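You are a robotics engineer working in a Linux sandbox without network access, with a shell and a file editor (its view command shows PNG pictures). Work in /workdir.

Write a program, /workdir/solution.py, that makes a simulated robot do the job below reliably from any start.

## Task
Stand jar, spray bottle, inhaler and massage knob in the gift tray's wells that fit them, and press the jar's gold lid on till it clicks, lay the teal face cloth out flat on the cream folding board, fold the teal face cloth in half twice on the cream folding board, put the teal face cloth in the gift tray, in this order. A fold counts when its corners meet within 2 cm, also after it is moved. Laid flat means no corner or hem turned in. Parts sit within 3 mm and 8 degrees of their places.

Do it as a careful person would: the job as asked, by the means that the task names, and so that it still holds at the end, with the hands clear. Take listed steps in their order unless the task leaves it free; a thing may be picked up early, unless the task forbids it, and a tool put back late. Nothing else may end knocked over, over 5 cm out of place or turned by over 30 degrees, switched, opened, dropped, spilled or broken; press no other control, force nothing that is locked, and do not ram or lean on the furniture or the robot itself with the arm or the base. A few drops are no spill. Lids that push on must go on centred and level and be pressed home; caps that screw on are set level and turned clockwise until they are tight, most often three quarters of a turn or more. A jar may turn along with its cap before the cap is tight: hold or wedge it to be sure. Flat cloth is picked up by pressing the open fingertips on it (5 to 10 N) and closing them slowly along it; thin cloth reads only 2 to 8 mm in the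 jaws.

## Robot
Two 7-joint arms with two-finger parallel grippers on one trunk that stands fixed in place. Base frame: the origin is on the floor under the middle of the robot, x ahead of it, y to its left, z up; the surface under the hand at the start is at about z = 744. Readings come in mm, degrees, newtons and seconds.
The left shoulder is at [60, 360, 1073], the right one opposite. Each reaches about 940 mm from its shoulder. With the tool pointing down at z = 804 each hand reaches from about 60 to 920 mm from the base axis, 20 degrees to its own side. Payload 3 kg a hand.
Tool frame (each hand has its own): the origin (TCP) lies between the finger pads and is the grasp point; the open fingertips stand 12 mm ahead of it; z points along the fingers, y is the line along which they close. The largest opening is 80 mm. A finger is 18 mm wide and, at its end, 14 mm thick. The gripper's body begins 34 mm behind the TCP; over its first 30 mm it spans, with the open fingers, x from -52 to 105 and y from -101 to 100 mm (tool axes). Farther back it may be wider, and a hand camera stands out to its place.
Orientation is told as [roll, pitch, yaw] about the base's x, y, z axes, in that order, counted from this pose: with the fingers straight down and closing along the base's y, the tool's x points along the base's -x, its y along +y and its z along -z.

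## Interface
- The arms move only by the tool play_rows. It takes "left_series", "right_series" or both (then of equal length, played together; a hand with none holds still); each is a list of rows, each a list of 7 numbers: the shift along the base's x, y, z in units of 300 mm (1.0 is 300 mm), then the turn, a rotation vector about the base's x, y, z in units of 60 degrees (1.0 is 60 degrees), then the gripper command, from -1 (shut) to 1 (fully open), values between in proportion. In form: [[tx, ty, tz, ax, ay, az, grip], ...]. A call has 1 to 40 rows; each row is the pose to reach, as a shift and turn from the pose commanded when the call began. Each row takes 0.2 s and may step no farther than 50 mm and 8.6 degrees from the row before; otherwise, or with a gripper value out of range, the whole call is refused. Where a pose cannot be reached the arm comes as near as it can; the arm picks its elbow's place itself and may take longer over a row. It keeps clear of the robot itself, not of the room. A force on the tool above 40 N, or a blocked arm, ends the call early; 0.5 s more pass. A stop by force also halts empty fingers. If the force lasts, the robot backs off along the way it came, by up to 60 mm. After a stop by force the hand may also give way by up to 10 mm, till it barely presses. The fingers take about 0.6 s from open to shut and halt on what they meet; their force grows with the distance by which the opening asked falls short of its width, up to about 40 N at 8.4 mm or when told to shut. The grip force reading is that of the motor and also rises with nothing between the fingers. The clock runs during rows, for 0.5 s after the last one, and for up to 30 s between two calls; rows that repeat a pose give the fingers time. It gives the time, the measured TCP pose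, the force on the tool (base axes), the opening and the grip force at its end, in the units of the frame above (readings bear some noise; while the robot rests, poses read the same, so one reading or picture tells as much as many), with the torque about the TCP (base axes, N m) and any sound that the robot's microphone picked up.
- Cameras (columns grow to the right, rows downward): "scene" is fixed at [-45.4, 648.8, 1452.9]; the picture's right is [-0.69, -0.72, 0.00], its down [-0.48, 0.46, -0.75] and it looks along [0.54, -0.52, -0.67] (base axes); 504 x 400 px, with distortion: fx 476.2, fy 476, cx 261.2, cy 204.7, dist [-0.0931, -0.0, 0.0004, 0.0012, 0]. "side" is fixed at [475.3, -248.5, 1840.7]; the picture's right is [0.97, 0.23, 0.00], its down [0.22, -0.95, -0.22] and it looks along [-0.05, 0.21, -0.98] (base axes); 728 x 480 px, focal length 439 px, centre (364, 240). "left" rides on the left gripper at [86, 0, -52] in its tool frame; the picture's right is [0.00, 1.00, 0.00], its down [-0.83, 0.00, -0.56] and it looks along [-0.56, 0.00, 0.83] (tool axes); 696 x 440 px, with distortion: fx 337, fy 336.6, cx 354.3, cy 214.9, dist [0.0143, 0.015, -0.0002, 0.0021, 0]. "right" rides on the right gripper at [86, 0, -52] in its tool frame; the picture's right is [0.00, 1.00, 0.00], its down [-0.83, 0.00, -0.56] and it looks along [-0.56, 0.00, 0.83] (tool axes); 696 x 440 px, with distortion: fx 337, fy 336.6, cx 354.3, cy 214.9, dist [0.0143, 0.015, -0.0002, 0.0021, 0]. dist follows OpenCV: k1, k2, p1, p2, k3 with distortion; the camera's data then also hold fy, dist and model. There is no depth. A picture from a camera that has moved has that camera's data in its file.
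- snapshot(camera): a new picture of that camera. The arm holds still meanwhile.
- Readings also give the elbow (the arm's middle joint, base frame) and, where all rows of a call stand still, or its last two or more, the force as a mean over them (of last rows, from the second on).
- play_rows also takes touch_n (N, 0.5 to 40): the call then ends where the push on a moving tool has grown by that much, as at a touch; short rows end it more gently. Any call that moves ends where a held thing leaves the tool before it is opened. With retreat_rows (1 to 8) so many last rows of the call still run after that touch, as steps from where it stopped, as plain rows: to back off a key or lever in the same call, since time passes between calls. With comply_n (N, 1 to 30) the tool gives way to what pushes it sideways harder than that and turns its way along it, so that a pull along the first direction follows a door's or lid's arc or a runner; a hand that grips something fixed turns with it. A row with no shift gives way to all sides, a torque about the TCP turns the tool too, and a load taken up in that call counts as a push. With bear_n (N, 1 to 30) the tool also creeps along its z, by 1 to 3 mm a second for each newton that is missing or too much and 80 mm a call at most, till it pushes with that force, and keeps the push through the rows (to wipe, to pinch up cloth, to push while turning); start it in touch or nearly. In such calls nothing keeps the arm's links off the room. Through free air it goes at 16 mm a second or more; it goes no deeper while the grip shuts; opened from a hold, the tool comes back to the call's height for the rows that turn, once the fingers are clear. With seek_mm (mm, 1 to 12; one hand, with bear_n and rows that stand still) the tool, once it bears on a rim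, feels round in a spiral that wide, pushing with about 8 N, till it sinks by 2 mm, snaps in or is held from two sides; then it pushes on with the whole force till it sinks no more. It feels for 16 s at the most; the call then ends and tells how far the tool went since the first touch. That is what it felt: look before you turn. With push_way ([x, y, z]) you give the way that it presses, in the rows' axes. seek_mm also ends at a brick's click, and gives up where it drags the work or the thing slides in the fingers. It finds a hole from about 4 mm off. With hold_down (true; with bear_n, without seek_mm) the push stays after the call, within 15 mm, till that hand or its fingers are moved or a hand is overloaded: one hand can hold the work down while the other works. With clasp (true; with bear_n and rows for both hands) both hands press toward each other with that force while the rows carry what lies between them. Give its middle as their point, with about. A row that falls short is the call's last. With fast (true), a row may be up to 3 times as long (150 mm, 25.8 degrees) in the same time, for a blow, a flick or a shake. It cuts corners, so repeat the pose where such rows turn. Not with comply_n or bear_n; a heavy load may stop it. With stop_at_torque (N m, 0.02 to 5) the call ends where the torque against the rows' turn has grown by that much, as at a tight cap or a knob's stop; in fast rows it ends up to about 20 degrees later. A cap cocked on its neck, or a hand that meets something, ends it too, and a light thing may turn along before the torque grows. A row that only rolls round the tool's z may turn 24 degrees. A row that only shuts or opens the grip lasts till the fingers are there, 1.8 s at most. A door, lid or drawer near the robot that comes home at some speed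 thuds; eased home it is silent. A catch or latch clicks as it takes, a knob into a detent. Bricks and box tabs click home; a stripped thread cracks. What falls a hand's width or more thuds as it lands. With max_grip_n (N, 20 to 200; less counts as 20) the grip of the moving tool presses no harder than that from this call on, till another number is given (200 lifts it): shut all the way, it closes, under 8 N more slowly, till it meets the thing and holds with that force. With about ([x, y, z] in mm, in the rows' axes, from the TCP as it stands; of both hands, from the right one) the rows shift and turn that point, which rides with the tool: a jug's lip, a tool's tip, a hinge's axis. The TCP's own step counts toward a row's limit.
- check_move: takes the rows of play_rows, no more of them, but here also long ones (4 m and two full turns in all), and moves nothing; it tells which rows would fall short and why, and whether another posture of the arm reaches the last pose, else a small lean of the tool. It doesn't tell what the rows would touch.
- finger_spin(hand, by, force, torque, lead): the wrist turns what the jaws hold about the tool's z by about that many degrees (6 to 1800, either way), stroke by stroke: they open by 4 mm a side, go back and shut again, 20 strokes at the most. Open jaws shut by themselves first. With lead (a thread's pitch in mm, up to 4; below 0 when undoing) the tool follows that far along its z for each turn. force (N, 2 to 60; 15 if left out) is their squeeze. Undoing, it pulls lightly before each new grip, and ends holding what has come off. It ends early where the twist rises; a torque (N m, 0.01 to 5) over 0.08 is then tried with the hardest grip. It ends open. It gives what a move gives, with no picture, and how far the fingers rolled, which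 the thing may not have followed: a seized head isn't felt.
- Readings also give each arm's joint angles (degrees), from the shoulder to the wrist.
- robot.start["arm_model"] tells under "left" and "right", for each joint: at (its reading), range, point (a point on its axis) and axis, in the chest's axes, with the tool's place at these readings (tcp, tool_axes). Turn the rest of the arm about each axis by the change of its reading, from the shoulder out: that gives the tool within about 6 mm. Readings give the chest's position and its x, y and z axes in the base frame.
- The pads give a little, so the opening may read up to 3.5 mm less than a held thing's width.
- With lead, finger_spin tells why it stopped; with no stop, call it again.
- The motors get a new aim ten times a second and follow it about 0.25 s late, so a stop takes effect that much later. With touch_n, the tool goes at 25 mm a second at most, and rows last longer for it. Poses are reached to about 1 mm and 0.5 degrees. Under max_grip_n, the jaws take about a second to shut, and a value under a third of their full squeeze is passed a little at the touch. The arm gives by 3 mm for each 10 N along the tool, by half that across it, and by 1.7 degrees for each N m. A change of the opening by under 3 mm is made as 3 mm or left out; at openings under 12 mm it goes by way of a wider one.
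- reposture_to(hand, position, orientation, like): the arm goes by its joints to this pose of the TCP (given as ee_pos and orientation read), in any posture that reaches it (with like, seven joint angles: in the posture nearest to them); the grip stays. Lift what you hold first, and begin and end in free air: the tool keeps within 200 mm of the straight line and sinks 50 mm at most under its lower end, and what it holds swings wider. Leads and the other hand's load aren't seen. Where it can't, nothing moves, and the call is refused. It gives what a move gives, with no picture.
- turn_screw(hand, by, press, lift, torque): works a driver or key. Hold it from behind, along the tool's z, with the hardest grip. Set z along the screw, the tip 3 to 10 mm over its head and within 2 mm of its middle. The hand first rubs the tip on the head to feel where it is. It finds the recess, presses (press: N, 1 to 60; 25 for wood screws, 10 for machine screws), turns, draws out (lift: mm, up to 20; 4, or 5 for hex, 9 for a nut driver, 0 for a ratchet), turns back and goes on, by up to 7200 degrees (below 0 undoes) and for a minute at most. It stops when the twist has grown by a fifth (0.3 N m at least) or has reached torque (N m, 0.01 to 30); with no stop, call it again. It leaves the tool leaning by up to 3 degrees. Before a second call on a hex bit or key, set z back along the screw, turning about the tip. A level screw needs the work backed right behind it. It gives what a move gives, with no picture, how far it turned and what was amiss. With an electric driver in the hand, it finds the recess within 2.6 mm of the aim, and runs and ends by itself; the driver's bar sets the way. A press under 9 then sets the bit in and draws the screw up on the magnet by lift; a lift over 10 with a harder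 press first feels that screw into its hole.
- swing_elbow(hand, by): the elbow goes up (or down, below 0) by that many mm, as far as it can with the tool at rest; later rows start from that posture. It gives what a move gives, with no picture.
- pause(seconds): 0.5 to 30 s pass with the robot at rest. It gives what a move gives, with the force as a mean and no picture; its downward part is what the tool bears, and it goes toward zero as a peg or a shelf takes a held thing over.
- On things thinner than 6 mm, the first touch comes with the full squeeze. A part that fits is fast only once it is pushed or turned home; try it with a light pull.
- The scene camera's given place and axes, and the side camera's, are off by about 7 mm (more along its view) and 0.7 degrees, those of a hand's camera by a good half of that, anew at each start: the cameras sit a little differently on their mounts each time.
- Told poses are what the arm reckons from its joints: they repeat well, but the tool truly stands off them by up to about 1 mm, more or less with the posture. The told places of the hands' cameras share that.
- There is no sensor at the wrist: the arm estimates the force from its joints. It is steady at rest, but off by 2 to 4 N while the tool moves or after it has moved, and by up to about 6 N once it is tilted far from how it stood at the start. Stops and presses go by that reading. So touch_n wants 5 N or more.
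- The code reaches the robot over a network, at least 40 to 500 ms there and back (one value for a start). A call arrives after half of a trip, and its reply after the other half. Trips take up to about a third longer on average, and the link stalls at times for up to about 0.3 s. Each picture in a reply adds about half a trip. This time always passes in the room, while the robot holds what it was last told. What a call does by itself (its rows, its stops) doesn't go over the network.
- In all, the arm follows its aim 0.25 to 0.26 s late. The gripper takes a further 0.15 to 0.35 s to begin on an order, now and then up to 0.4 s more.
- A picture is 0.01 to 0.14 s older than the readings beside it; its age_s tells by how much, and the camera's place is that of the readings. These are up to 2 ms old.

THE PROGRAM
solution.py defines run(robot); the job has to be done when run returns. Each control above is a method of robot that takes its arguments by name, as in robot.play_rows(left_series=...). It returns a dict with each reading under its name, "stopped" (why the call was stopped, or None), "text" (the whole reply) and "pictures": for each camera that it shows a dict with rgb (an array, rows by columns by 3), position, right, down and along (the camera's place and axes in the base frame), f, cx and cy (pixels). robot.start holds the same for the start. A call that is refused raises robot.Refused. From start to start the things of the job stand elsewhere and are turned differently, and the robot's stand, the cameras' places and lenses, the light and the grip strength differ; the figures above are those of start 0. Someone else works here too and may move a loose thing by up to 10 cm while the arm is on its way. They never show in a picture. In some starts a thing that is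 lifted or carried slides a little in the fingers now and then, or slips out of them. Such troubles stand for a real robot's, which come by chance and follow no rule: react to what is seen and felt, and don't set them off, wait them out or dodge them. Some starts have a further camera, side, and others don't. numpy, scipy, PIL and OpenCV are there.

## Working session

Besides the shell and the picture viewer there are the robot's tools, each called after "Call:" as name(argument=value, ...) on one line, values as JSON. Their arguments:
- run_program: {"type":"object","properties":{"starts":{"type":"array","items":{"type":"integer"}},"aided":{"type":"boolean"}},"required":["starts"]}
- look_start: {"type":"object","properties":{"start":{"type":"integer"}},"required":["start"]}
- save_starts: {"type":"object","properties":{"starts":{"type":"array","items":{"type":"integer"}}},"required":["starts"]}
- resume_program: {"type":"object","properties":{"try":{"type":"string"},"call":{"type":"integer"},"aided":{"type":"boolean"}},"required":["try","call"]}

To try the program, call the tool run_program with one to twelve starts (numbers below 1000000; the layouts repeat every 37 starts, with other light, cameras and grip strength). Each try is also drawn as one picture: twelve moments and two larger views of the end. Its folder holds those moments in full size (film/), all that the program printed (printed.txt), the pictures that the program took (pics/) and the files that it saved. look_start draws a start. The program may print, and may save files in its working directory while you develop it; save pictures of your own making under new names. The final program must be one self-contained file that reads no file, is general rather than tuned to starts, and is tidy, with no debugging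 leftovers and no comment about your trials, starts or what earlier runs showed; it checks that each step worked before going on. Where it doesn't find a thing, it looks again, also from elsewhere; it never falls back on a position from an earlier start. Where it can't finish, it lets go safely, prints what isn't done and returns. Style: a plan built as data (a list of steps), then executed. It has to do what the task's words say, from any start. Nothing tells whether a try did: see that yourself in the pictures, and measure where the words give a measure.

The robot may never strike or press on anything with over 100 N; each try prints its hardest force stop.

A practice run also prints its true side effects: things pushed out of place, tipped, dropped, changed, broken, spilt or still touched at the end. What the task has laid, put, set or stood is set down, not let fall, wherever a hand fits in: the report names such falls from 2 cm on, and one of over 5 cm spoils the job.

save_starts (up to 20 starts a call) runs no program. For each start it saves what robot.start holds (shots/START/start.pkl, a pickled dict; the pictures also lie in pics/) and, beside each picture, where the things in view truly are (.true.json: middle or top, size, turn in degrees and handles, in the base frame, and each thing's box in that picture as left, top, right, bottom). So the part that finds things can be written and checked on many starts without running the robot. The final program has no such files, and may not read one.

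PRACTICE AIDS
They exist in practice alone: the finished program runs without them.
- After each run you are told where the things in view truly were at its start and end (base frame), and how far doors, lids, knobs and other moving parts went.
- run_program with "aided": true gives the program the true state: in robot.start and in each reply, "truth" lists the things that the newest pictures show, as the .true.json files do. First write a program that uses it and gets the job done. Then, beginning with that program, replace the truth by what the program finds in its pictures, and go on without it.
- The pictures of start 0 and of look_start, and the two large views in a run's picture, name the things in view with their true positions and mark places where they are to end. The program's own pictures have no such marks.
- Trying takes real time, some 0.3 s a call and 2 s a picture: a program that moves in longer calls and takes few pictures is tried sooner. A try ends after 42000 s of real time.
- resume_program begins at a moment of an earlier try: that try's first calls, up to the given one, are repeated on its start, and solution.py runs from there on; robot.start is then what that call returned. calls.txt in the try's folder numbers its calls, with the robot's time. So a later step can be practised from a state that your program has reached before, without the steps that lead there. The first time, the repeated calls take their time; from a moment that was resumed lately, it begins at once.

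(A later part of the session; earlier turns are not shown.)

```bash
cd /workdir; cat src/40_arms.py src/50_room.py
```

```text
# ---------------------------------------------------------------- the arms

FELL_SHORT = "the arm fell short"


def box_points(x, y, z, step=12.0):
    """Points on the surface of a box."""
    grid = np.stack(np.meshgrid(*[np.linspace(a, b, math.ceil((b - a) / step) + 1) for a, b in (x, y, z)], indexing="ij"), -1)
    inner = np.zeros(grid.shape[:3], bool)
    inner[1:-1, 1:-1, 1:-1] = True
    return grid[~inner]


HAND_BODY = np.vstack([box_points((-20, 20), (-101, 101), (-74, -34), 14), box_points((-52, -28), (-16, 16), (-90, -43)),
                       box_points((68, 108), (-16, 16), (-76, -36), 14), box_points((20, 68), (-6, 6), (-80, -62)),
                       box_points((-22, 22), (-101, 101), (-100, -99), 25),
                       *(at_height(52 * ring(12), z) for z in (-110, -150, -200))])


@functools.lru_cache(maxsize=32)
def hand_points(opening):
    """Points on the hand, in its tool frame."""
    finger = np.array([[x, opening / 2 + share * thickness, z] for x in (-9.5, 0, 9.5) for share in (0, 0.5, 1)
                       for z, thickness in ((FINGERTIP, 14), (4, 14), (-6, 16), (-16, 20), (-26, 25))])
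    return np.vstack([finger, finger * (1, -1, 1), HAND_BODY])


def bearing(hand, xy):
    return heading(np.asarray(xy)[:2] - SHOULDER[hand][:2])


def stretch(hand, pose):
    """How far the wrist lies from the shoulder."""
    arm = pose.p - WRIST_BACK * pose.R[:, 2] - SHOULDER[hand]
    along = arm @ pose.R[:, 2]
    return math.hypot(along, np.linalg.norm(arm - along * pose.R[:, 2]) - WRIST_OFFSET)


def wrist_bend(hand, pose):
    """How far the tool points below the line of the forearm, with the elbow up, and how far aside."""
    ahead = direction(bearing(hand, pose.p))
    lean = math.atan2(pose.R[:2, 2] @ ahead, -pose.R[2, 2])
    out = dist(pose.p[:2], SHOULDER[hand][:2]) - WRIST_BACK * math.sin(lean) - WRIST_OFFSET * math.cos(lean)
    up = pose.p[2] - SHOULDER[hand][2] - WRIST_BACK * pose.R[2, 2] - WRIST_OFFSET * math.sin(lean)
    length = math.hypot(out, up)
    corner = math.acos(np.clip((FOREARM ** 2 + length ** 2 - UPPER_ARM ** 2) / (2 * FOREARM * length), -1, 1))
    return math.degrees(math.atan2(up, out) - corner - lean) + 78, math.degrees(math.asin(pose.R[:2, 2] @ across(ahead)))


def reach_left(hand, pose):
    """How well the arm reaches this pose: above 0 it does."""
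    length, (bend, aside) = stretch(hand, pose), wrist_bend(hand, pose)
    twist = (angles_of(pose.R)[0] - bearing(hand, pose.p)) * SIDE[hand]
    return min(710 - length, length - 200, 115 - twist, twist + 190, 2 * (bend + max(28, abs(aside) - 12)), 2 * (170 - bend))


def hands_apart(poses, opening):
    """The gap between the two hands at these poses."""
    left, right = (poses[hand].p + hand_points(opening) @ poses[hand].R.T for hand in HANDS)
    return cKDTree(left).query(right)[0].min()


class Arms:
    """Moves and pictures of the robot, in absolute poses. Openings are in mm."""

    def __init__(self, robot):
        self.robot, self.reading = robot, robot.start
        self.opening = {hand: 80.0 for hand in HANDS}
        self.cameras = {}
        self.sounds = []

    def pose(self, hand):
        roll, pitch, yaw = self.reading[hand + "_orientation"]
        return Pose(np.array(self.reading[hand + "_ee_pos"], float), tool(yaw, pitch, roll))

    def width(self, hand):
        return self.reading[hand + "_width"]

    def dropped(self, hand):
        return self.width(hand) < 2 or "left the tool" in (self.reading.get("stopped") or "")

    def twisted(self, hand):
        """Whether the shoulder or the wrist has turned over, so that its joints soon come to their ends."""
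        joints = self.reading[hand + "_joint angles"]
        return abs(joints[0] + SIDE[hand] * bearing(hand, self.pose(hand).p)) > 100 or (joints[5] < 0 and abs(joints[4]) > 100)

    def reposture(self, hand, point, yaw):
        """Go to the point by the joints, ending with the elbow up and the fingers down."""
        out = bearing(hand, point)
        with contextlib.suppress(self.robot.Refused):
            self.reading = self.robot.reposture_to(hand=hand, position=point.tolist(), orientation=[0, 0, yaw],
                                                   like=[-SIDE[hand] * out, 10, 0, 115, 0, 55, SIDE[hand] * (yaw - out)])

    def look(self, hand):
        view = View(self.robot.snapshot(camera=hand)["pictures"][hand], self.pose(hand), self.width(hand))
        return self.cameras[hand].adopt(view) if hand in self.cameras else view

    def rows(self, hand, track):
        start = self.pose(hand)
        return [[*((pose.p - start.p) / 300).tolist(),
                 *(Rotation.from_matrix(pose.R @ start.R.T).as_rotvec(degrees=True) / 60).tolist(),
                 float(np.clip(opening / 40 - 1, -1, 1))] for pose, opening in track]

    def play(self, tracks, **options):
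        """Play, for each hand, a list of (pose, opening). Returns why it was stopped, or None."""
        count = max(map(len, tracks.values()))
        tracks = {hand: track + track[-1:] * (count - len(track)) for hand, track in tracks.items()}
        done = 0
        while done < count:
            end = min(done + 40, count)
            for hand, track in tracks.items():
                end = next((i for i in range(done + 1, end) if turn_between(self.pose(hand), track[i][0]) > 160), end)
            self.reading = self.robot.play_rows(
                **{hand + "_series": self.rows(hand, track[done:end]) for hand, track in tracks.items()}, **options)
            self.opening.update({hand: track[end - 1][1] for hand, track in tracks.items()})
            self.sounds.append(self.reading.get("heard"))
            if self.reading["stopped"]:
                return self.reading["stopped"]
            for hand, track in tracks.items():
                here, aim, ahead = self.pose(hand), track[end - 1][0], track[min(end, count - 1)][0]
                short = any(key.startswith(hand + " hand out of reach") for key in self.reading)
                if short and (dist(here.p, aim.p) > 3 or turn_between(here, aim) > 2):
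                    return FELL_SHORT
                if end < count and (dist(here.p, ahead.p) > 49 or turn_between(here, ahead) > 8.5):
                    return FELL_SHORT
            done = end
        return None

    def move(self, paths, opening=None, step=42.0, ease=True, **options):
        """Move each hand through its list of poses, all hands in step. Returns why it was stopped, or None."""
        paths = {hand: [self.pose(hand), *path] for hand, path in paths.items()}
        count = max(map(len, paths.values()))
        paths = {hand: path + path[-1:] * (count - len(path)) for hand, path in paths.items()}
        lengths = np.max([[max(dist(a.p, b.p) / step, turn_between(a, b) / 7.0, 1e-4) for a, b in zip(path, path[1:])]
                          for path in paths.values()], 0)
        marks = np.concatenate([[0], lengths.cumsum()])
        halts = [0] + [i for i in range(1, count - 1) if ease and any(
            unit(path[i].p - path[i - 1].p) @ unit(path[i + 1].p - path[i].p) < 0.5 for path in paths.values())] + [count - 1]
        times = []
        for a, b in zip(marks[halts], marks[halts[1:]]):
            paces = np.array([0.5, *[1.0] * max(math.ceil(b - a - 0.9), 0), 0.4]) if ease and b - a > 0.5 \
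                else np.ones(math.ceil(b - a))
            times += list(a + (b - a) * paces.cumsum() / paces.sum())
        places = np.interp(times, marks, np.arange(count))
        legs = np.minimum(places.astype(int), count - 2)
        return self.play({hand: [(between(path[i], path[i + 1], place - i), self.opening[hand] if opening is None else opening)
                                 for i, place in zip(legs, places)] for hand, path in paths.items()}, **options)

    def go(self, hand, *path, **options):
        return self.move({hand: path}, **options)

    def grip(self, hand, opening):
        self.play({hand: [(self.pose(hand), opening)]})

    def press(self, hand, force, rows, **options):
        """Bear straight down with this force."""
        return self.play({hand: [(self.pose(hand), self.opening[hand])] * rows}, bear_n=force, push_way=[0, 0, -1], **options)


# ---------------------------------------------------------------- what is where, and how to keep clear of it

Block = namedtuple("Block", "x y half_x half_y yaw rounding top soft", defaults=(False,))
Grasp = namedtuple("Grasp", "cost hand lean yaw")

LEANS = (0, 10, 18, 25, 32, 40)
RIGHTING_LEANS = (-58, -50, 22)
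YAWS = range(-170, 171, 10)
GRIP_SLACK = 16.0       # the jaws open this much wider than what they are to take
CLOTH_BITE = 40.0       # their usual opening for a pinch of cloth


def gaps(points, blocks):
    """For each point and block: the distance beside it, and the height above it."""
    x, y, half_x, half_y, yaw, rounding, top, _ = np.array(blocks, np.float32).T
    points = points.astype(np.float32)
    dx, dy = points[:, :1] - x, points[:, 1:2] - y
    c, s = np.cos(np.radians(yaw)), np.sin(np.radians(yaw))
    u, v = np.abs(dx * c + dy * s) - half_x, np.abs(dy * c - dx * s) - half_y
    return np.hypot(np.maximum(u, 0), np.maximum(v, 0)) + np.minimum(np.maximum(u, v), 0) - rounding, points[:, 2:] - top


def tip_depth(lean):
    """How far the fingertips of a leaning hand reach below its TCP."""
    return FINGERTIP * math.cos(math.radians(lean)) + 9 * abs(math.sin(math.radians(lean)))


def grasp_pose(thing, stance, lean, yaw):
    """The hand around a thing; if that lies, `yaw` only tells which way round."""
    if stands(stance):
        return Pose(stance.p + (thing.grip_height - FINGERTIP + tip_depth(lean)) * UP, tool(yaw, -lean))
    middle = stance.p + min(thing.grip_height, thing.height - 6) * stance.R[:, 2]
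    lowest = stance.p[2] - thing.profile[1, 0] + 3 + tip_depth(lean)
    return Pose(at_height(middle, max(middle[2], lowest)), tool(yaw + wrap(heading(stance.R[:, 2]) - yaw, 180), -lean))


def lean_for(held):
    """The lean of the hand at which a held thing is upright."""
    return math.degrees(math.atan2(-held.R[0, 2], -held.R[2, 2]))


def holding_pose(held, yaw, base):
    """The hand that holds a thing upright with its foot at `base`."""
    R = tool(yaw, -lean_for(held))
    return Pose(base - R @ held.p, R)


class Room:
    """The places of the board, the tray, the things and the cloth, as last seen."""

    def __init__(self, board):
        self.board = board
        self.low, self.high = board + TABLE_LOW, board + TABLE_HIGH
        self.wall = board[0] + WALL_X
        self.tray = None
        self.stances = {}
        self.cloth = []
        self.failures = []

    def floor_at(self, xy):
        """The height of the surface there, or None off the table."""
        xy = np.asarray(xy)[:2]
        if (xy < self.low - 12).any() or (xy > self.high + 12).any():
            return None
        if self.tray and (np.abs(self.tray.local(xy)) < TRAY_HALF).all():
            return INSERT_Z if self.tray.local(xy)[1] > INSERT_FROM else TRAY_FLOOR_Z
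        return BOARD_Z if (np.abs(xy - self.board) < BOARD_HALF).all() else TABLE_Z

    def stands_level(self, thing, stance):
        return stands(stance) and len({self.floor_at(stance.p[:2] + offset) for offset in thing.profile[1, 0] * ring(8)}) == 1

    def blocks(self, without=()):
        found = [Block(*(self.low + self.high) / 2, *(self.high - self.low) / 2, 0, 0, TABLE_Z),
                 Block(*self.board, BOARD_HALF, BOARD_HALF, 0, 0, BOARD_Z)]
        for low, high, top in KEEP_OUT:
            found.append(Block(*(self.board + np.add(low, high) / 2), *np.subtract(high, low) / 2, 0, 0, top))
        if self.tray:
            (x, y), wall = TRAY_HALF, TRAY_WALL / 2
            parts = [((0, 0), (x, y), TRAY_FLOOR_Z), ((0, (y + INSERT_FROM) / 2), (x, (y - INSERT_FROM) / 2), INSERT_Z)]
            for side in (-1, 1):
                parts += [((side * (x - wall), 0), (wall, y), RIM_Z), ((0, side * (y - wall)), (x, wall), RIM_Z)]
            found += [Block(*self.tray.point(middle), *half, self.tray.yaw, 0, top) for middle, half, top in parts]
        for thing, stance in self.stances.items():
            if thing not in without:
                found += thing.blocks(stance)
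        return found + self.cloth

    def crowding(self, hand, pose, opening, blocks):
        """What speaks against this pose of the hand; infinite where it is out of reach or touches something."""
        reach = reach_left(hand, pose)
        if reach < 0:
            return math.inf
        points = pose.p + hand_points(opening) @ pose.R.T
        wall = self.wall - points[:, 0].max()
        beside, above = gaps(points[points[:, 2] < pose.p[2] + 130], blocks)
        clear = np.maximum(beside, above).min(0)
        soft = np.array([block.soft for block in blocks])
        if wall < 5 or (clear[~soft] < 2.5).any():
            return math.inf
        return float((np.maximum(12 - clear[~soft], 0) ** 2).sum() + 4 * max(5 - clear[soft].min(initial=5), 0)
                     + max(15 - wall, 0) ** 2 + 0.2 * max(20 - reach, 0) ** 2)

    def near(self, point, without=()):
        return [block for block in self.blocks(without) if gaps(point[None], [block])[0] < 220]

    def grasps(self, hand, thing, stance, without=()):
        """For each lean that works, the best way to hold the thing."""
        blocks, best = self.near(stance.p, (thing, *without)), {}
        ways = itertools.product(LEANS, YAWS) if stands(stance) else \
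            [(lean, wrap(heading(stance.R[:, 2]) + 180 * (lean > 0))) for lean in RIGHTING_LEANS]
        for lean, yaw in ways:
            cost = self.crowding(hand, grasp_pose(thing, stance, lean, yaw), thing.grip_width + GRIP_SLACK, blocks)
            cost += 0.5 * abs(lean) + 0.05 * abs(yaw - bearing(hand, stance.p))
            cost += sum(80 for place, other in self.failures if other.hand == hand and dist(place, stance.p) < 10
                        and abs(other.lean - lean) < 5 and abs(other.yaw - yaw) < 25)
            if cost < (best[lean].cost if lean in best else math.inf):
                best[lean] = Grasp(cost, hand, lean, yaw)
        return best

    def putting(self, hand, thing, held, base, without=()):
        """The best way to stand a held thing at `base`; its cost is infinite if there is none."""
        blocks = self.near(base, without)
        return min(Grasp(self.crowding(hand, holding_pose(held, yaw, base), thing.grip_width + GRIP_SLACK, blocks)
                         + 0.05 * abs(yaw - bearing(hand, base)), hand, lean_for(held), yaw) for yaw in YAWS)

    def transfers(self, thing, stance, goal, without=()):
        """The ways for one hand to stand the thing at `goal`: (cost, taking, putting), the best first."""
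        found = []
        for hand in HANDS:
            for take in self.grasps(hand, thing, stance).values():
                held = relative(grasp_pose(thing, stance, take.lean, take.yaw), stance)
                put = self.putting(hand, thing, held, goal, (thing, *without))
                if put.cost < math.inf:
                    found.append((take.cost + put.cost + 0.5 * abs(put.lean), take, put))
        return sorted(found)

    def reaching(self, hand, point, yaw):
        """The hand at this point, leaning, swung round and raised no more than it has to be: (cost, pose)."""
        axis = at_height(across(direction(bearing(hand, point))), 0)
        blocks = [block for block in self.blocks() if not block.soft]
        for rise, swing in itertools.product((0, 14), (0, 20, -20)):
            poses = [(lean, Pose(point + rise * UP, turn(axis, -lean) @ tool(yaw + swing))) for lean in (0, 8, 16, 22, 27, 35, -12, -25)]
            cost, pose = min(((self.crowding(hand, pose, CLOTH_BITE, blocks) + abs(lean), pose) for lean, pose in poses), key=first)
            if cost < math.inf:
                break
        return cost + abs(swing) + 2 * rise, pose

    def pinching(self, hand, pinch, bite):
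        """The ways to set the open fingertips on the cloth, one on each side of its edge: (cost, yaw, pose)."""
        middle = pinch.edge + bite.depth * pinch.inward
        floor = self.floor_at(middle) or TABLE_Z
        blocks, found = self.near(at_height(middle, floor)), []
        for side, lean in itertools.product((90, -90), (0, 12, -12, 22, -22, 32, -32)):
            yaw = wrap(heading(pinch.inward) + side)
            R = turn(at_height(across(pinch.inward), 0), -bite.roll) @ tool(yaw, -lean)
            pose = Pose(at_height(middle, floor + tip_depth(lean) + 2 + (bite.opening / 2 + 7) * math.sin(math.radians(bite.roll))), R)
            found.append((self.crowding(hand, shifted(pose, 10 * UP), bite.opening, blocks) + 2 * abs(lean), yaw, pose))
        return sorted((option for option in found if option[0] < math.inf), key=first)

    def free_spots(self, thing):
        """Places on the board with room for a hand, those that both hands reach best first."""
        spots = [at_height(self.board + offset, BOARD_Z) for offset in itertools.product((-130, -40, 50), (-120, 0, 120))]
        spots = [s for s in spots if all(dist(s[:2], stance.p[:2]) > 80 for t, stance in self.stances.items() if t is not thing)]
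        return sorted(spots, key=lambda s: max(dist(s, SHOULDER[hand]) for hand in HANDS))

    def path(self, hand, start, goal, opening, load=None, without=(), margin=14.0):
        """Poses from `start` to `goal`: up, across as low as things allow, and down. `load` is points in the tool frame."""
        count = max(math.ceil(dist(start.p[:2], goal.p[:2]) / 15), math.ceil(turn_between(start, goal) / 5), 1)
        shape = hand_points(opening) if load is None else np.vstack([hand_points(opening), load])
        blocks, poses = self.blocks(without), []
        for k in range(count + 1):
            pose = between(start, goal, k / count)
            if 0 < k < count:
                pose = shifted(pose, -max(stretch(hand, pose) - 703, 0) * at_height(direction(bearing(hand, pose.p)), 0))
                pose = shifted(pose, (-max((pose.p + shape @ pose.R.T)[:, 0].max() - self.wall + 10, 0), 0, 0))
            beside, above = gaps(pose.p + shape @ pose.R.T, blocks)
            poses.append(shifted(pose, max(margin - above[beside < margin + 4].min(initial=margin), 0) * UP))
        heights = ndimage.maximum_filter1d([pose.p[2] for pose in poses], 5)
        steps = np.arange(count + 1)
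        heights = (heights - 12.0 * np.abs(steps[:, None] - steps)).max(1)
        poses = [Pose(at_height(pose.p, z), pose.R) for pose, z in zip(poses, heights)]
        path = [start]
        for pose in poses + [goal]:
            if dist(pose.p, path[-1].p) > 0.5 or turn_between(pose, path[-1]) > 0.2:
                path.append(pose)
        return path[1:] or [goal]

    def viewpoint(self, hand, target, height, yaw=0.0):
        """A pose from which the hand's camera, that high above it, sees the target well."""
        options = []
        for pitch, aside, swing in itertools.product((22, 12, 2, -8, -18), (0, 8, 16), (0, 0.5, 1)):
            toward, slant = yaw + swing * (bearing(hand, target) - yaw), CAMERA_TILT - pitch - 7 + aside
            R = tool(toward, pitch)
            camera = at_height(target[:2] - height * math.tan(math.radians(slant)) * direction(toward), target[2] + height)
            pose = Pose(camera - R @ CAMERA_SPOT, R)
            if reach_left(hand, pose) > 5 and (pose.p + hand_points(80) @ R.T)[:, 0].max() < self.wall - 20:
                options.append((slant + 2 * aside + 0.2 * abs(toward - yaw), pose))
        return min(options, key=first, default=(0, None))[1]
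```

```bash
cd /workdir; cat src/60_job.py src/65_rigid.py src/90_run.py
```

```text
# ---------------------------------------------------------------- looking round and getting about

PARK = {"left": Pose(np.array([330.0, 560.0, 1100.0]), tool()), "right": Pose(np.array([330.0, -480.0, 1100.0]), tool())}
SURVEYS = (((480, 400), (480, -100)), ((420, 250), (420, -200)), ((560, 520), (560, 60)))
SURVEY_Z = 1130.0


class Worker:
    """The robot at its workplace."""

    def __init__(self, robot):
        self.arms = Arms(robot)
        self.room = None
        self.placed = set()
        self.load = None

    def park(self, hand):
        if dist(self.arms.pose(hand).p, PARK[hand].p) > 30:
            self.follow(hand, PARK[hand], 80.0)

    def follow(self, hand, goal, opening, load=None, without=(), step=42.0):
        """Go to the goal by a free path. Returns why the move was stopped, or None."""
        arms = self.arms
        for attempt in range(3):
            start = arms.pose(hand)
            path = self.room.path(hand, start, goal, max(opening, arms.width(hand)), load, without)
            if opening > arms.opening[hand] and path[0].p[2] > start.p[2] + 5:      # the jaws open once they are clear
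                arms.go(hand, path.pop(0), step=step)
            stop = arms.go(hand, *path or [goal], opening=opening, step=step)
            if attempt == 0 and (stop == FELL_SHORT or arms.twisted(hand)):
                self.untwist(hand, goal)
            elif stop != FELL_SHORT:
                break
        return stop

    def untwist(self, hand, goal):
        """Bring the arm back to its usual posture, high over the goal and away from the wall."""
        def aloft(point):
            point = np.array([min(point[0], self.room.wall - 200), point[1], max(point[2], 1000)])
            reach = point[:2] - SHOULDER[hand][:2]
            return at_height(SHOULDER[hand][:2] + min(np.linalg.norm(reach), 680) * unit(reach), point[2])

        here = self.arms.pose(hand)
        self.arms.go(hand, Pose(at_height(here.p, max(here.p[2], 900)), here.R), Pose(aloft(here.p), here.R))
        if self.arms.pose(hand).p[2] > 890:
            self.arms.reposture(hand, aloft(goal.p), float(angles_of(goal.R)[0]))

    def travel(self, hand, goal, opening=80.0, **options):
        self.park(OTHER[hand])
        return self.follow(hand, goal, opening, **options)

    def view_of(self, target, height, hands=HANDS, yaw=0.0):
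        """A picture of the target by the first of these hands that gets there."""
        for hand in hands:
            pose = self.room.viewpoint(hand, target, height, yaw)
            if pose is not None:
                self.travel(hand, pose)
                return self.arms.look(hand)
        raise Trouble("no hand gets a view of the place")

    def nearest_hands(self, xy):
        return sorted(HANDS, key=lambda hand: dist(xy[:2], SHOULDER[hand][:2]))

    def survey(self):
        """Find the board, calibrate the hands' cameras on it, and find the tray and the things."""
        arms, views, middle = self.arms, {hand: [] for hand in HANDS}, None
        for places in SURVEYS:
            arms.move({hand: [Pose(at_height(xy, SURVEY_Z), tool(0, 12))] for hand, xy in zip(HANDS, places)}, opening=80.0)
            for hand in HANDS:
                views[hand].append(arms.look(hand))
            middle = find_board(views["left"] + views["right"])
            if middle is not None:
                break
        else:
            raise Trouble("the folding board was not found")
        self.room = Room(middle)
        for hand, side in (("right", 1), ("left", -1)):
            for count, (height, yaw) in enumerate(((330, 0), (270, 55), (300, 25), (250, -30), (360, 10))):
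                views[hand].append(self.view_of(at_height(middle, BOARD_Z), height, [hand], side * yaw))
                if count and (camera := Camera(views[hand], middle)).fits:
                    break
            else:
                raise Trouble(f"the {hand} hand's camera could not be calibrated")
            arms.cameras[hand] = camera
        self.room = Room(np.mean([camera.board for camera in arms.cameras.values()], 0))
        for hand in ("right", "left"):
            for view in views[hand]:
                arms.cameras[hand].adopt(view)
                if self.room.tray is None:
                    self.note_tray(view)
                self.note_things(view)
        if self.room.tray is None:
            self.search(self.note_tray, (0, -330), "gift tray")
        view = self.view_of(at_height(self.room.board + (-70, 340), TABLE_Z), 400)
        self.note_things(view)
        self.note_cloth(view)
        for thing in THINGS:
            if thing not in self.room.stances:
                self.search_thing(thing)
        return True

    def search(self, note, near, name):
        """Look over the table, beginning at that place, till `note` reports success with a picture."""
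        spots = sorted(itertools.product((-90, 90), (-330, -110, 110, 350)), key=lambda spot: dist(spot, near))
        for yaw, spot in itertools.product((0, 40), [near, *spots]):
            target = at_height(self.room.board + spot, TABLE_Z)
            found = note(self.view_of(target, 300, self.nearest_hands(target), yaw))
            if found:
                return found
        raise Trouble(f"the {name} was not found")

    def search_thing(self, thing):
        last = self.room.stances.pop(thing, None)
        near = (0, 330) if last is None else np.clip(last.p[:2] - self.room.board, (-140, -400), (140, 430))
        self.search(lambda view: self.note_thing(view, thing, lying=True), near, thing.name)

    def note_things(self, view):
        for thing in THINGS:
            if thing not in self.placed and not (self.load and self.load.thing is thing):
                self.note_thing(view, thing)

    def note_thing(self, view, thing, lying=False):
        """Update a loose thing's place from a picture. Returns whether that shows it."""
        room, fingers = self.room, view.hidden.copy()
        last = room.stances.get(thing)
        stance = find_standing(view, thing, room.floor_at) if last is None or stands(last) else None
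        if stance is None and last is not None:
            for other, place in room.stances.items():
                if other is not thing:
                    other.shadow(view, place, view.hidden)
            stance = (confirm(view, thing, last, SLIDING if stands(last) else SWIVELLING) or (0, None))[1]
            view.hidden = fingers
        if stance is None and lying:
            stance = find_lying(view, thing, room.floor_at)
        if stance is not None:
            room.stances[thing] = stance
        return stance is not None

    def note_cloth(self, view):
        """The cloth in a picture, or None; the hands will keep clear of it."""
        cloth = sight_cloth(view, self.room.low - 90, self.room.high + 30)
        if cloth:
            self.room.cloth = cloth.blocks()
        return cloth

    def note_tray(self, view, well=None):
        """Update the tray's place from a picture, exactly at the given empty well. Returns whether that worked."""
        room, fingers = self.room, view.hidden.copy()
        taken = [thing for thing in self.placed if thing.name in WELLS]
        empty = sorted(set(WELLS) - {thing.name for thing in taken}, key=lambda name: (name != well, -WELLS[name][2]))

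        def refine(tray):
            view.hidden = fingers.copy()
            for thing in taken:
                thing.shadow(view, upright(tray.well(thing.name)), view.hidden)
            return fit_wells(view, tray, empty) if empty else tray

        tray = refine(room.tray) if room.tray and well else None
        if tray is None:
            view.hidden = fingers.copy()
            rough = sight_tray(view, room.low, room.high)
            tray = rough and refine(rough)
        view.hidden = fingers
        if tray is not None:
            room.tray = tray
            room.stances.update({thing: upright(self.place_of(thing)) for thing in self.placed})
        return tray is not None

    def place_of(self, thing):
        """Where the thing's foot is to end."""
        return self.room.tray.well(JAR.name) + LID_SEAT * UP if thing is LID else self.room.tray.well(thing.name)


# ---------------------------------------------------------------- packing the round things

TRIES = 12
LID_SEAT = 30.0         # the shut lid's rim above the jar's foot

Load = namedtuple("Load", "hand thing held pattern")        # `held` is the thing's stance in the tool frame


class Packer(Worker):
    """Brings the round things to their places, by way of the board where one hand cannot do it alone."""

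    def pack(self, thing):
        for _ in range(TRIES):
            moved, spot, grasp = self.next_transfer(thing)
            if not self.take(moved, grasp):
                continue
            straight = self.arms.width(grasp.hand) < moved.grip_width + 1.5
            if spot is None and straight and (self.put_lid_on() if thing is LID else self.put_in_well()):
                return True
            if self.load:
                self.set_down(spot)
        raise Trouble(f"the {thing.name} did not get to its place")

    def next_transfer(self, thing):
        """What to move next for this thing's sake: (which thing, spot on the board or None for its place, grasp)."""
        room = self.room
        here, goal, without = room.stances[thing], self.place_of(thing), (JAR,) if thing is LID else ()
        options = [(cost, None, take) for cost, take, _ in room.transfers(thing, here, goal, without)[:1]
                   if room.stands_level(thing, here)]
        staged = any(dist(here.p, spot) < 15 for spot in room.free_spots(thing))
        if not (options and (staged or options[0][0] < 70)):
            for spot in room.free_spots(thing):
                there = room.transfers(thing, here, spot) if dist(here.p, spot) > 15 or not stands(here) else []
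                onward = there and room.transfers(thing, upright(spot), goal, without)
                if onward:
                    options.append((there[0][0] + onward[0][0] + 40, spot, there[0][1]))
                    if there[0][2].cost + onward[0][1].cost < 60:
                        break
        _, spot, take = min(options, key=first, default=(0, None, None))
        if take and take.cost < 100:
            return thing, spot, take
        neighbours = [t for t in room.stances if t is not thing and t not in self.placed and dist(room.stances[t].p, here.p) < 170]
        for other in sorted(neighbours, key=lambda t: dist(room.stances[t].p, here.p)):
            eased = min((g.cost for hand in HANDS for g in room.grasps(hand, thing, here, (other,)).values()), default=math.inf)
            if take is None or eased < take.cost - 50:
                for aside in reversed(room.free_spots(other)):
                    for _, taking, putting in room.transfers(other, room.stances[other], aside)[:1]:
                        if dist(aside, here.p) > 170 and putting.cost < 60:
                            return other, aside, taking
        if take is None:
            raise Trouble(f"no hand finds room to move the {thing.name}")
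        return thing, spot, take

    def take(self, thing, grasp):
        """Grip the thing. Returns whether it is in the hand."""
        arms, room, hand, opening = self.arms, self.room, grasp.hand, thing.grip_width + GRIP_SLACK
        expected = room.stances[thing]
        rise = (thing.height - thing.grip_height if stands(expected) else thing.radius) + FINGERTIP + 5
        stop = self.travel(hand, shifted(grasp_pose(thing, expected, grasp.lean, grasp.yaw), (rise + 25) * UP), opening)
        view = arms.look(hand)
        self.note_things(view)
        if not self.note_thing(view, thing):
            room.failures.append((expected.p, grasp))
            self.search_thing(thing)
            return False
        stance = room.stances[thing]
        if dist(stance.p, expected.p) > 8:
            return False
        pose = grasp_pose(thing, stance, grasp.lean, grasp.yaw)
        if not (stop or arms.go(hand, shifted(pose, rise * UP)) or arms.go(hand, pose, touch_n=9)):
            arms.grip(hand, 0.0)
            if -5 < arms.width(hand) - thing.grip_width < 7:
                view = arms.look(hand)
                stance = fit_outline(view, thing, stance, SLIDING if stands(stance) else SWIVELLING, (4.0, 2.0))[0]
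                self.load = Load(hand, thing, relative(view.hand, stance), Pattern(view, thing, stance))
                del room.stances[thing]
                return True
            arms.grip(hand, opening)
        room.failures.append((stance.p, grasp))
        arms.go(hand, shifted(arms.pose(hand), (rise + 25) * UP))
        return False

    def load_stance(self):
        return absolute(self.arms.pose(self.load.hand), self.load.held)

    def carry(self, base, height, without=()):
        """Bring the load upright to that height over `base` and look at it. Returns the picture, or None."""
        hand, thing, held, _ = self.load
        put = self.room.putting(hand, thing, held, base, without)
        if put.cost == math.inf:
            return None
        stop = self.travel(hand, holding_pose(held, put.yaw, base + height * UP), 0.0, load=thing.hull(held), step=32.0)
        view = self.look_at_load()
        return None if stop else view

    def look_at_load(self):
        """A picture, by which a load that has slid is measured anew; None if it is lost."""
        hand, thing, held, pattern = self.load
        if self.arms.dropped(hand):
            self.let_go()
            self.search_thing(thing)
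            return None
        view = self.arms.look(hand)
        drop = pattern.drop(view, self.load_stance())
        log('inhand', thing.name, drop) #DBG
        if abs(drop) > 1.5:
            self.load = self.load._replace(held=shifted(held, -drop * held.R[:, 2]))
        thing.shadow(view, self.load_stance(), view.hidden)
        return view

    def let_go(self):
        """Open the jaws a little and rise clear of the load."""
        arms, hand, thing = self.arms, self.load.hand, self.load.thing
        self.room.stances[thing], self.load = self.load_stance(), None
        arms.grip(hand, thing.grip_width + 12)
        arms.go(hand, shifted(arms.pose(hand), (thing.height - thing.grip_height + FINGERTIP + 30) * UP))

    def lower(self, base, beyond):
        """Bring the load's foot to just over `base`, and on down till it touches."""
        arms, hand, held = self.arms, self.load.hand, self.load.held
        yaw = angles_of(arms.pose(hand).R)[0]
        heights = [h for h in (20, 5) if h < self.load_stance().p[2] - base[2] or h == 5]
        if arms.go(hand, *(holding_pose(held, yaw, base + h * UP) for h in heights)) is None:
            arms.go(hand, holding_pose(held, yaw, base - beyond * UP), touch_n=6)

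    def feel_in(self, mouth, depth):
        """Lower the load over or into a mouth, trying places round it while it meets the rim. Returns whether it went."""
        arms, hand = self.arms, self.load.hand
        for offset in at_height([(0, 0), *2.5 * ring(6)[[0, 3, 1, 4, 2, 5]]], 0):
            self.lower(mouth + offset, depth + 4)
            log('depth', self.load_stance().p - mouth + depth * UP) #DBG
            if arms.dropped(hand):
                return True
            if self.load_stance().p[2] > mouth[2] - 3.5:
                self.look_at_load()
            if self.load_stance().p[2] < mouth[2] - 3.5:
                return True
            arms.go(hand, shifted(arms.pose(hand), 7 * UP))
        arms.go(hand, shifted(arms.pose(hand), 30 * UP))
        return False

    def set_down(self, spot=None):
        """Stand the load on the board: on that spot, else on the first that will do."""
        thing = self.load.thing
        for base in ([] if spot is None else [spot]) + self.room.free_spots(thing):
            if self.carry(base, 25):
                self.lower(base, 10)
                self.let_go()
                self.room.stances[thing] = upright(base)
            if self.load is None:
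                return
        raise Trouble(f"the {thing.name} could not be set down")

    def find_tray_again(self):
        """Look from higher up for a tray that is no longer where it was."""
        hand, thing, held, _ = self.load
        self.follow(hand, self.room.viewpoint(hand, at_height(self.room.tray.middle, RIM_Z), 330) or PARK[hand], 0.0,
                    load=thing.hull(held), step=32.0)
        view = self.look_at_load()
        return view is not None and self.note_tray(view)

    def over_place(self, height, aim, without=()):
        """Carry the load over its place, which `aim` measures in a picture. Returns that place, or None."""
        thing = self.load.thing
        for _ in range(3):
            expected = self.place_of(thing)
            view = self.carry(expected, height, without)
            if view is None:
                return None
            place = aim(view)
            if place is not None and dist(place, expected) < 8:
                return place
            if place is None and not self.find_tray_again():
                return None
        return None

    def put_in_well(self):
        hand, thing = self.load.hand, self.load.thing
        well = self.over_place(70, lambda view: self.place_of(thing) if self.note_tray(view, thing.name) else None)
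        if well is None or not self.feel_in(at_height(well, INSERT_Z), INSERT_Z - well[2]):
            return False
        self.let_go()
        return self.accept(hand, thing)

    def put_lid_on(self):
        arms, hand = self.arms, self.load.hand

        def on_jar(view):
            jar, share = fit_outline(view, JAR, self.room.stances[JAR], SLIDING, lowest=INSERT_Z + 2)
            log('jar', jar.p - self.room.stances[JAR].p, share) #DBG
            return jar.p + LID_SEAT * UP if share > 0.6 else None

        seat = self.over_place(60, on_jar, (JAR,))
        arms.sounds.clear()
        if seat is None or not self.feel_in(seat + (JAR.height - LID_SEAT) * UP, JAR.height - LID_SEAT + 2):
            return False
        if not arms.dropped(hand):
            arms.press(hand, 12, 6)
        log('lid', self.load_stance().p - seat) #DBG
        R, lean = arms.pose(hand).R, lean_for(self.load.held)
        self.let_go()
        pad = np.array([9 * np.clip(lean / 5, -1, 1), 0, FINGERTIP])
        on_top = Pose(seat + LID.height * UP - R @ pad, R)
        if "snap" not in arms.sounds:
            arms.go(hand, shifted(on_top, 25 * UP), shifted(on_top, 7 * UP), opening=0.0)
            arms.go(hand, shifted(on_top, -3 * UP), touch_n=8)
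            arms.press(hand, 30, 8)
            if "snap" not in arms.sounds:
                arms.go(hand, shifted(arms.pose(hand), -9 * UP), step=1.5, ease=False)
            arms.go(hand, shifted(on_top, 50 * UP))
        if "snap" not in arms.sounds:
            print("No click was heard from the lid.")
        return self.accept(hand, LID)

    def sits_home(self, view, thing):
        place, fingers = self.place_of(thing), view.hidden.copy()
        for other, stance in self.room.stances.items():
            if other is not thing and 5 < dist(place[:2], view.place[:2]) - dist(stance.p[:2], view.place[:2]):
                other.shadow(view, stance, view.hidden)
        stance, share = fit_outline(view, thing, upright(place), SLIDING, lowest=INSERT_Z + 2)
        tinted = tint_match(view, thing, stance) if place[2] + thing.tinted[1] > RIM_Z else 1.0
        view.hidden = fingers
        log('home', thing.name, stance.p - place, round(share, 2), round(tinted, 2)) #DBG
        return share > 0.55 and tinted > 0.4 and dist(stance.p, place) < 4.5

    def accept(self, hand, thing):
        """Check in two pictures, aslant and from above, that the thing is at its place; if not, find out where it is."""
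        votes = [self.sits_home(self.arms.look(hand), thing)]
        self.placed.add(thing)
        self.room.stances[thing] = upright(self.place_of(thing))
        for height, yaw in ((250, 0), (220, -SIDE[hand] * 60)):
            view = self.view_of(self.place_of(thing), height, [hand], yaw)
            votes.append(self.sits_home(view, thing) or self.note_tray(view) and self.sits_home(view, thing))
            if sum(votes) == 2:
                return True
        self.placed.discard(thing)
        self.search_thing(thing)
        return False


# ---------------------------------------------------------------- the plan

Step = namedtuple("Step", "words action arguments")     # an action returns whether it worked

LAY_FLAT = Step("lay the face cloth out flat on the board", Folder.lay_flat, ())
PLAN = [Step("find the board, the tray and the things", Folder.survey, ()),
        *(Step(f"stand the {thing.name} in its well", Folder.pack, (thing,)) for thing in (JAR, BOTTLE, INHALER, KNOB)),
        Step("press the gold lid onto the jar", Folder.pack, (LID,)),
        LAY_FLAT,
        Step("fold the face cloth in half", Folder.fold_once, ()),
        Step("fold it in half again", Folder.fold_again, ()),
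        Step("put it in the gift tray", Folder.stow, ())]
FRESH_STARTS = 0    # so many times a cloth that was folded badly is laid out anew


def run(robot):
    worker, number, fresh_starts = Folder(robot), 0, 0
    try:
        while number < len(PLAN):
            step = PLAN[number]
            if step.action(worker, *step.arguments):
                number += 1
            elif fresh_starts < FRESH_STARTS:
                number, fresh_starts = PLAN.index(LAY_FLAT), fresh_starts + 1
            else:
                raise Trouble("the face cloth did not come out as it should")
    except (Trouble, robot.Refused) as trouble:
        print(f"Stopped: {trouble}. Not done:", "; ".join(step.words for step in PLAN[number:]))
    for hand in HANDS:
        worker.park(hand)
```

```bash
cd /workdir; cat dev/debug.py dev/cycle.py dev/resume.py tools/build.sh tools/folds.py tools/seq.sh tools/st.sh tools/cl.py tools/pics.py tools/off.py
```

```text
# ================= development only
import time as _time, pickle as _pickle, traceback as _tb
np.set_printoptions(precision=1, suppress=True, linewidth=200)
def log(*a):
    with open('log.txt', 'a') as f: print(*a, file=f)
_calls = [0]
class _Robot:
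    def __init__(s, r): s.r = r; s.start = r.start; s.Refused = r.Refused
    def __getattr__(s, name):
        def call(**kw):
            t0 = _time.time(); _calls[0] += 1
            try: r = getattr(s.r, name)(**kw)
            except s.Refused as e: log('REFUSED', name, e); _calls[0] -= 1; raise
            if r.get('clock', 0) > _last.get('limit', 800): raise RuntimeError('time limit')
            if name == 'snapshot':
                tr = r.get('truth') or []
                c = [t for t in tr if t['name'] == 'teal face cloth']
                _last['truth'] = tr
                log(f'#{_calls[0]} look', kw['camera'], *[(t['own_corners'], t['lies_open'], t['top_z']) for t in c if _last.get('cloth')])
            elif 'clock' in r and 'left_ee_pos' in r:
                hs = [h for h in HANDS if h + '_series' in kw or kw.get('hand') == h] or HANDS
                o = {k: v for k, v in kw.items() if not k.endswith('series')}
                log(f"#{_calls[0]} [{r['clock']:.1f} +{_time.time()-t0:.0f}s]", len(kw.get(hs[0] + '_series', [])), o or '', *[f"{h[0].upper()} {r[h+'_ee_pos']} {r[h+'_orientation']} w{r[h+'_width']} g{r[h+'_gripper_force']} F{r[h+'_ft_force']} J{np.round(r[h+'_joint angles']).astype(int).tolist()}" for h in hs], r['stopped'] or '', *[(k, v) for k, v in r.items() if 'sound' in k or 'heard' in k or 'out of reach' in k])
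            else: log(f'#{_calls[0]}', name, r['text'][:300])
            return r
        return call
_last = {'cloth': True}
def _wrap(cls, name):
    f = getattr(cls, name)
    def show(a):
        if isinstance(a, Thing): return a.name
        if isinstance(a, Pose): return f'P{a.p}'
        if isinstance(a, Grasp): return f'G({a.cost:.0f},{a.hand},{a.lean},{a.yaw})'
        if isinstance(a, Handling): return f'H({a.cost:.0f},' + ' '.join(f'{h[0]}{p.edge}{heading(p.inward):.0f}' for h, p in a.pinches.items()) + f' n{len(next(iter(a.paths.values()))) if a.paths else 0})'
        if isinstance(a, Cloth): return f'Cloth(area {a.area/CLOTH_SIDE**2:.2f} whole {a.whole} ' + ' '.join(f'{c.tip}{heading(c.hems[0]):.0f}/{heading(c.hems[1]):.0f}' for c in a.corners) + ')'
        if isinstance(a, (tuple, list)) and not hasattr(a, '_fields'): return '(' + ', '.join(show(x) for x in a) + ')'
        if isinstance(a, dict): return str(list(a))
        if isinstance(a, (View, Plan)) or callable(a): return type(a).__name__
        if isinstance(a, float): return f'{a:.2f}'
        return str(a)[:160]
    def g(self, *a, **k):
        log('>', name, *map(show, a)); r = f(self, *a, **k); log('<', name, show(r)); return r
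    setattr(cls, name, g)
_look = Arms.look
def _look2(self, hand):
    v = _look(self, hand); w = _last.get('worker')
    _pickle.dump(dict(clock=self.reading['clock'], extra={k: getattr(w, k) for k in ('free_side',) if hasattr(w, k)}, hand=hand, pose=tuple(v.hand), opening=v.opening, cams={h: c.__dict__ for h, c in self.cameras.items()}, truth=_last.get('truth'),
                      board=w and w.room and w.room.board, tray=w and w.room and w.room.tray and tuple(w.room.tray)), open(f'v{_calls[0]:03d}.pkl', 'wb'))
    v.number = _calls[0]
    return v
Arms.look = _look2
_init = Worker.__init__
def _init2(self, robot): _init(self, robot); _last['worker'] = self
Worker.__init__ = _init2
for _c in [c for c in list(globals().values()) if isinstance(c, type) and issubclass(c, Worker)]:
    for _n in list(_c.__dict__):
        if callable(_c.__dict__[_n]) and _n not in ('__init__', 'park', 'follow', 'travel', 'nearest_hands', 'place_of', 'holding_pose', 'still_holds', 'view_of', 'note_things', 'note_thing', 'note_cloth', 'let_go', 'load_stance', 'handling', 'drape', 'flat_middle', 'turn_over', 'stowing', 'untwist_', 'sheet_plans', 'triangle_plans', 'trail_plans', 'second_folds', 'first_fold', 'look_at_load', 'sits_home', 'lower', 'over_place') and not _n.startswith('_'): _wrap(_c, _n)
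_release = Folder.release
def _release2(self, hands, opening):
    if _last.get('shots', True):
        for h in hands: self.arms.look(h)
    _release(self, hands, opening)
Folder.release = _release2
_pack = Folder.pack
def _pack2(self, thing):
    try: return _pack(self, thing)
    except Trouble as t: log('TROUBLE', t); print('TROUBLE', t); self.load = None; return True
PLAN = [s._replace(action=_pack2 if s.action.__name__ == 'pack' else getattr(Folder, s.action.__name__)) for s in PLAN]
LAY_FLAT = [s for s in PLAN if s.words == LAY_FLAT.words][0]
_run = run
def run(robot):
    try: _run(_Robot(robot))
    except Exception: log(_tb.format_exc()); print(_tb.format_exc()[-300:])

# cycles with varied parameters
import random as _random
FRESH_STARTS = 3
_last['limit'] = 1500
_f1, _f2, _st = Folder.fold_once, Folder.fold_again, Folder.stow
def _close(self, tip):
    self.view_of(at_height(tip, BOARD_Z + 10), 210, self.nearest_hands(tip)); log('close look')
def _tip():
    return np.array([t for t in _last['truth'] if t['name'] == 'teal face cloth'][0]['own_corners'], float).mean(0)[:2]
def _f1b(self):
    global FIRST_BITE, SECOND_INSET, STOW_INSET
    r = _random.Random(str(self.arms.reading['clock']))
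    FIRST_BITE = r.choice([ONE_LAYER, Bite(32., 12, 5, 10, 25)]); SECOND_INSET = r.choice([30., 45., 60.]); STOW_INSET = r.choice([22., 32.])
    log('meas params', FIRST_BITE.opening, SECOND_INSET, STOW_INSET)
    return _f1(self)
def _f2b(self):
    ok = _f2(self); _close(self, _tip()); return ok
def _stb(self):
    ok = _st(self); _close(self, _tip()); _last['cycles'] = _last.get('cycles', 0) + 1
    return _last['cycles'] >= 2 or self.arms.reading['clock'] > 1000
PLAN = [s._replace(action={_f1: _f1b, _f2: _f2b, _st: _stb}.get(s.action, s.action)) for s in PLAN]

# resume: the state comes from the earlier try whose log shows this clock and pose
import glob as _glob, os as _os, re as _re
_run_all = run
def run(robot):
    if robot.start['clock'] < 1: return _run_all(robot)
    s = robot.start; found = None
    for d in sorted(_glob.glob('/workdir/runs/*'), reverse=True):
        for f in _glob.glob(d + '/v*.pkl'):
            if _os.path.realpath(d) == _os.getcwd(): continue
            r = _pickle.load(open(f, 'rb'))
            if r['tray'] and dist(r['pose'][0], s[r['hand'] + '_ee_pos']) < 1.0 and abs(r.get('clock', s['clock']) - s['clock']) < 1 \
                    and ('clock' in r or any(abs(float(c) - s['clock']) < 1 for c in _re.findall(r'\[([\d.]+) \+', open(d + '/log.txt').read()))):
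                found = r; break
        if found: break
    log('resumed from', f, s['clock'], s['left_ee_pos'], s['left_width'])
    global PLAN, LAY_FLAT
    def restore(self):
        for h, c in found['cams'].items():
            self.arms.cameras[h] = Camera.__new__(Camera); self.arms.cameras[h].__dict__.update(c)
        self.room = Room(found['board']); self.room.tray = Tray(*found['tray'])
        self.placed = set(THINGS); self.room.stances = {t: upright(self.place_of(t)) for t in THINGS}
        self.arms.opening = {h: s[h + '_width'] for h in HANDS}
        self.free_side = np.array([0., -1]); self.__dict__.update(found.get('extra', {}))
        cloth = self.note_cloth(self.arms.look(found['hand']))
        self.cloth = cloth
        return True
    ratio = None
    steps = PLAN
    def choose(self):
        ratio = self.cloth.area / CLOTH_SIDE ** 2; b = self.cloth.box((1, 0)); fill = self.cloth.area / dist(b[0], b[1]) / dist(b[1], b[2])
        skip = 0 if fill < 0.85 or ratio > 0.7 else 2 if ratio > 0.4 else 3
        PLAN[2:] = steps[steps.index(LAY_FLAT) + skip:]
        return True
    PLAN = [Step('restore', restore, ()), Step('choose', choose, ()), LAY_FLAT]
    _last['limit'] = s['clock'] + _last.get('more', 400)
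    _run_all(robot)
#!/bin/bash
# build.sh final | build.sh [extra files]
cd /workdir
if [ "$1" = final ]; then cat src/*.py > solution.py; else cat src/*.py dev/debug.py "$@" > solution.py; fi
python3 -c "import ast;ast.parse(open('/workdir/solution.py').read())" && python3 -c "
import sys;sys.path.insert(0,'/workdir');import solution" && wc -l solution.py
import sys,re,ast,itertools,numpy as np
for d in sys.argv[1:]:
    print('==',d); on=False; last=None
    for l in open(f'/workdir/runs/{d}/log.txt'):
        m=re.match(r'#(\d+) look (\w+) (\(.*\))',l)
        if l.startswith('> lay_flat'): on=False
        if l.startswith(('> fold','> stow','> mend','> nudge')):
            if not on and last: print(last)
            on=True; print(l.strip())
        if m:
            c,op,top=ast.literal_eval(m.group(3)); c=np.array(c)
            ds=sorted(round(np.linalg.norm(a-b)) for a,b in itertools.combinations(c,2))
            s=f"  #{m.group(1)} "+' '.join(f'({a[0]:.0f},{a[1]:.0f},{a[2]-747:.0f})' for a in c)+f' open {op} top {top-747:.0f} d {ds[:2] if ds[2]>100 else ds}'
            if on and (last is None or s.split(' ',3)[3]!=last.split(' ',3)[3]): print(s)
            last=s
        elif on and l.startswith('#') and ("bear_n" in l or re.search(r'\] 1  ',l) and ' w40' in l or 'stopped' in l and 'touch_n' not in l) :
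            print('     ',re.sub(r' F\[[^]]*\]|\{.*\}| \+\d+s','',l.strip())[:150])
        elif on and l.startswith(('meas','gap')): print('   ',l.strip())
#!/bin/bash
for d in "$@"; do echo "== $d"; grep -E "^(< see_cloth|> handle|< pinch False|box|> fold|> stow|TROUBLE|#[0-9]+ look (left|right) \()" /workdir/runs/$d/log.txt | awk '/ look /{l=$0;next} /^< see_cloth/{sub(/< see_cloth Cloth/,"");split(l,a," ");print a[1],substr($0,1,110);next} {sub(/> handle /,"    ");print}' | cut -c1-170; done
#!/bin/bash
cd /workdir; python3 tools/folds.py $1 | cut -c1-130; grep "^#" runs/$1/log.txt | grep -v " look " | grep "stopped\|reach" | grep -v touch_n | cut -c1-250
python3 tools/pics.py $1 3 0.7 $(grep " look " runs/$1/log.txt | sed 's/^#\([0-9]*\).*/\1/' | tail -${2:-6})
"""cl.py run... : montage of the views from above that see_cloth took"""
import sys; sys.path.insert(0,'/workdir/tools'); sys.path.insert(0,'/workdir/scratch')
from off import *
from t21 import draw
def see_calls(d):
    out=[]; last=None
    for l in open(d+'/log.txt'):
        m=re.match(r'#(\d+) look (left|right)',l)
        if m: last=int(m.group(1))
        if l.startswith('< see_cloth'): out.append(last)
    return out
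if __name__=='__main__':
    ims=[];labs=[]; cols=int(sys.argv[1]); sc=float(sys.argv[2])
    for d in sys.argv[3:]:
        sel=None
        if ':' in d: d,sel=d.split(':'); sel=[int(k) for k in sel.split(',')]
        d='/workdir/runs/'+d; ns=see_calls(d)
        if sel: ns=[ns[k] for k in sel]
        for n in ns:
            v,r=load(d,n); room=Room(r['board']); cl=sight_cloth(v,room.low-90,room.high+30)
            T=[t for t in r['truth'] or [] if t['name']=='teal face cloth']
            ims.append(draw(v,cl,T[0]['own_corners'] if T else None,(200,230))); labs.append(f"{d.split('start')[1]} #{n}")
    mont(ims,'/workdir/scratch/m.png',cols,sc,labs)
"""pics.py run COLS SCALE n... [crop x0,y0,x1,y1] : montage of hand looks"""
import sys; sys.path.insert(0,'/workdir/tools')
from off import *
d='/workdir/runs/'+sys.argv[1]; cols=int(sys.argv[2]); sc=float(sys.argv[3]); L=looks(d); a=sys.argv[4:]; crop=None
if 'crop' in a: crop=[int(k) for k in a[-1].split(',')]; a=a[:-2]
ims=[cv2.imread(L[int(n)][1]) for n in a]
if crop: ims=[i[crop[1]:crop[3],crop[0]:crop[2]] for i in ims]
mont(ims,'/workdir/scratch/m.png',cols,sc,a)
import sys,json,glob,os,time,re,pickle
sys.path.insert(0,'/workdir/tools')
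from mont import mont
import numpy as np, cv2
np.set_printoptions(precision=2,suppress=True,linewidth=200)
import types,builtins
builtins.log=lambda *a:None
sol=types.ModuleType('sol'); sys.modules['sol']=sol
for f in sorted(glob.glob('/workdir/src/*.py')):
    exec(compile(open(f).read(),f,'exec'),sol.__dict__)
globals().update({k:v for k,v in sol.__dict__.items() if not k.startswith('__')})
def pic(f):
    d=json.load(open(f[:-4]+'.json')); d['rgb']=cv2.cvtColor(cv2.imread(f),cv2.COLOR_BGR2RGB); return d
def run8(d):
    m=json.load(open(d+'/meta.json')); fs=[f for f in sorted(glob.glob(d+'/pics/*.png')) if not os.path.basename(f).startswith('000')]
    out=[]
    for f,(c,tag,p,R) in zip(fs,m['tags']):
        v=View(pic(f),Pose(np.array(p),np.array(R)),80); v.f=f
        out.append((c,tag,v))
    return out,m['T']
def bgr(i): return cv2.cvtColor(i,cv2.COLOR_RGB2BGR)
def cal8(d):
    vs,T=run8(d)
    b=find_board([v for c,tag,v in vs if tag=='survey'])
    Bs={}
    for h in HANDS:
        cam=Camera([v for c,tag,v in vs if c==h and tag in('survey','cal')],b); assert cam.fits
        Bs[h]=cam.board
        for c,tag,v in vs:
            if c==h: cam.adopt(v)
    return vs,T,Bs
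NAMES=dict(zip(['green balm jar','sealed spray bottle','white inhaler stick','wooden massage knob','gold lid'],THINGS))
def truth(n):
    T={}
    for f in glob.glob(f'/workdir/shots/{n}/**/*.true.json',recursive=True):
        d=json.load(open(f)); d=d if isinstance(d,list) else d.get('things',d)
        for t in d: T[t['name']]=t
    return T
def room_of(n):
    T=truth(n); B=np.array(T['cream folding board']['top'][:2]); r=Room(B); t=T['brown gift tray']; r.tray=Tray(np.array(t['centre'][:2]),t['yaw'])
    for k,th in NAMES.items(): r.stances[th]=upright([*T[k]['centre'][:2],740])
    return r
def looks(d):
    """{debug call number: (View, record)} of a run."""
    ps=sorted(glob.glob(d+'/v*.pkl'),key=lambda f:int(os.path.basename(f)[1:-4])); fs=sorted([f for f in glob.glob(d+'/pics/*.png') if not os.path.basename(f).startswith('000') and ('left' in f[-9:] or 'right' in f[-10:])],key=lambda f:int(os.path.basename(f).split('_')[0]))
    return {int(os.path.basename(p)[1:-4]):(p,f) for p,f in zip(ps,fs[len(fs)-len(ps):])}
def load(d,n):
    p,f=looks(d)[n]; r=pickle.load(open(p,'rb'))
    v=View(pic(f),Pose(*r['pose']),r['opening']); v.f=f
    cams=r['cams'] if r['hand'] in r['cams'] else pickle.load(open(list(looks(d).values())[-1][0],'rb'))['cams']
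    c=Camera.__new__(Camera); c.__dict__.update(cams[r['hand']]); c.adopt(v)
    return v,r
```

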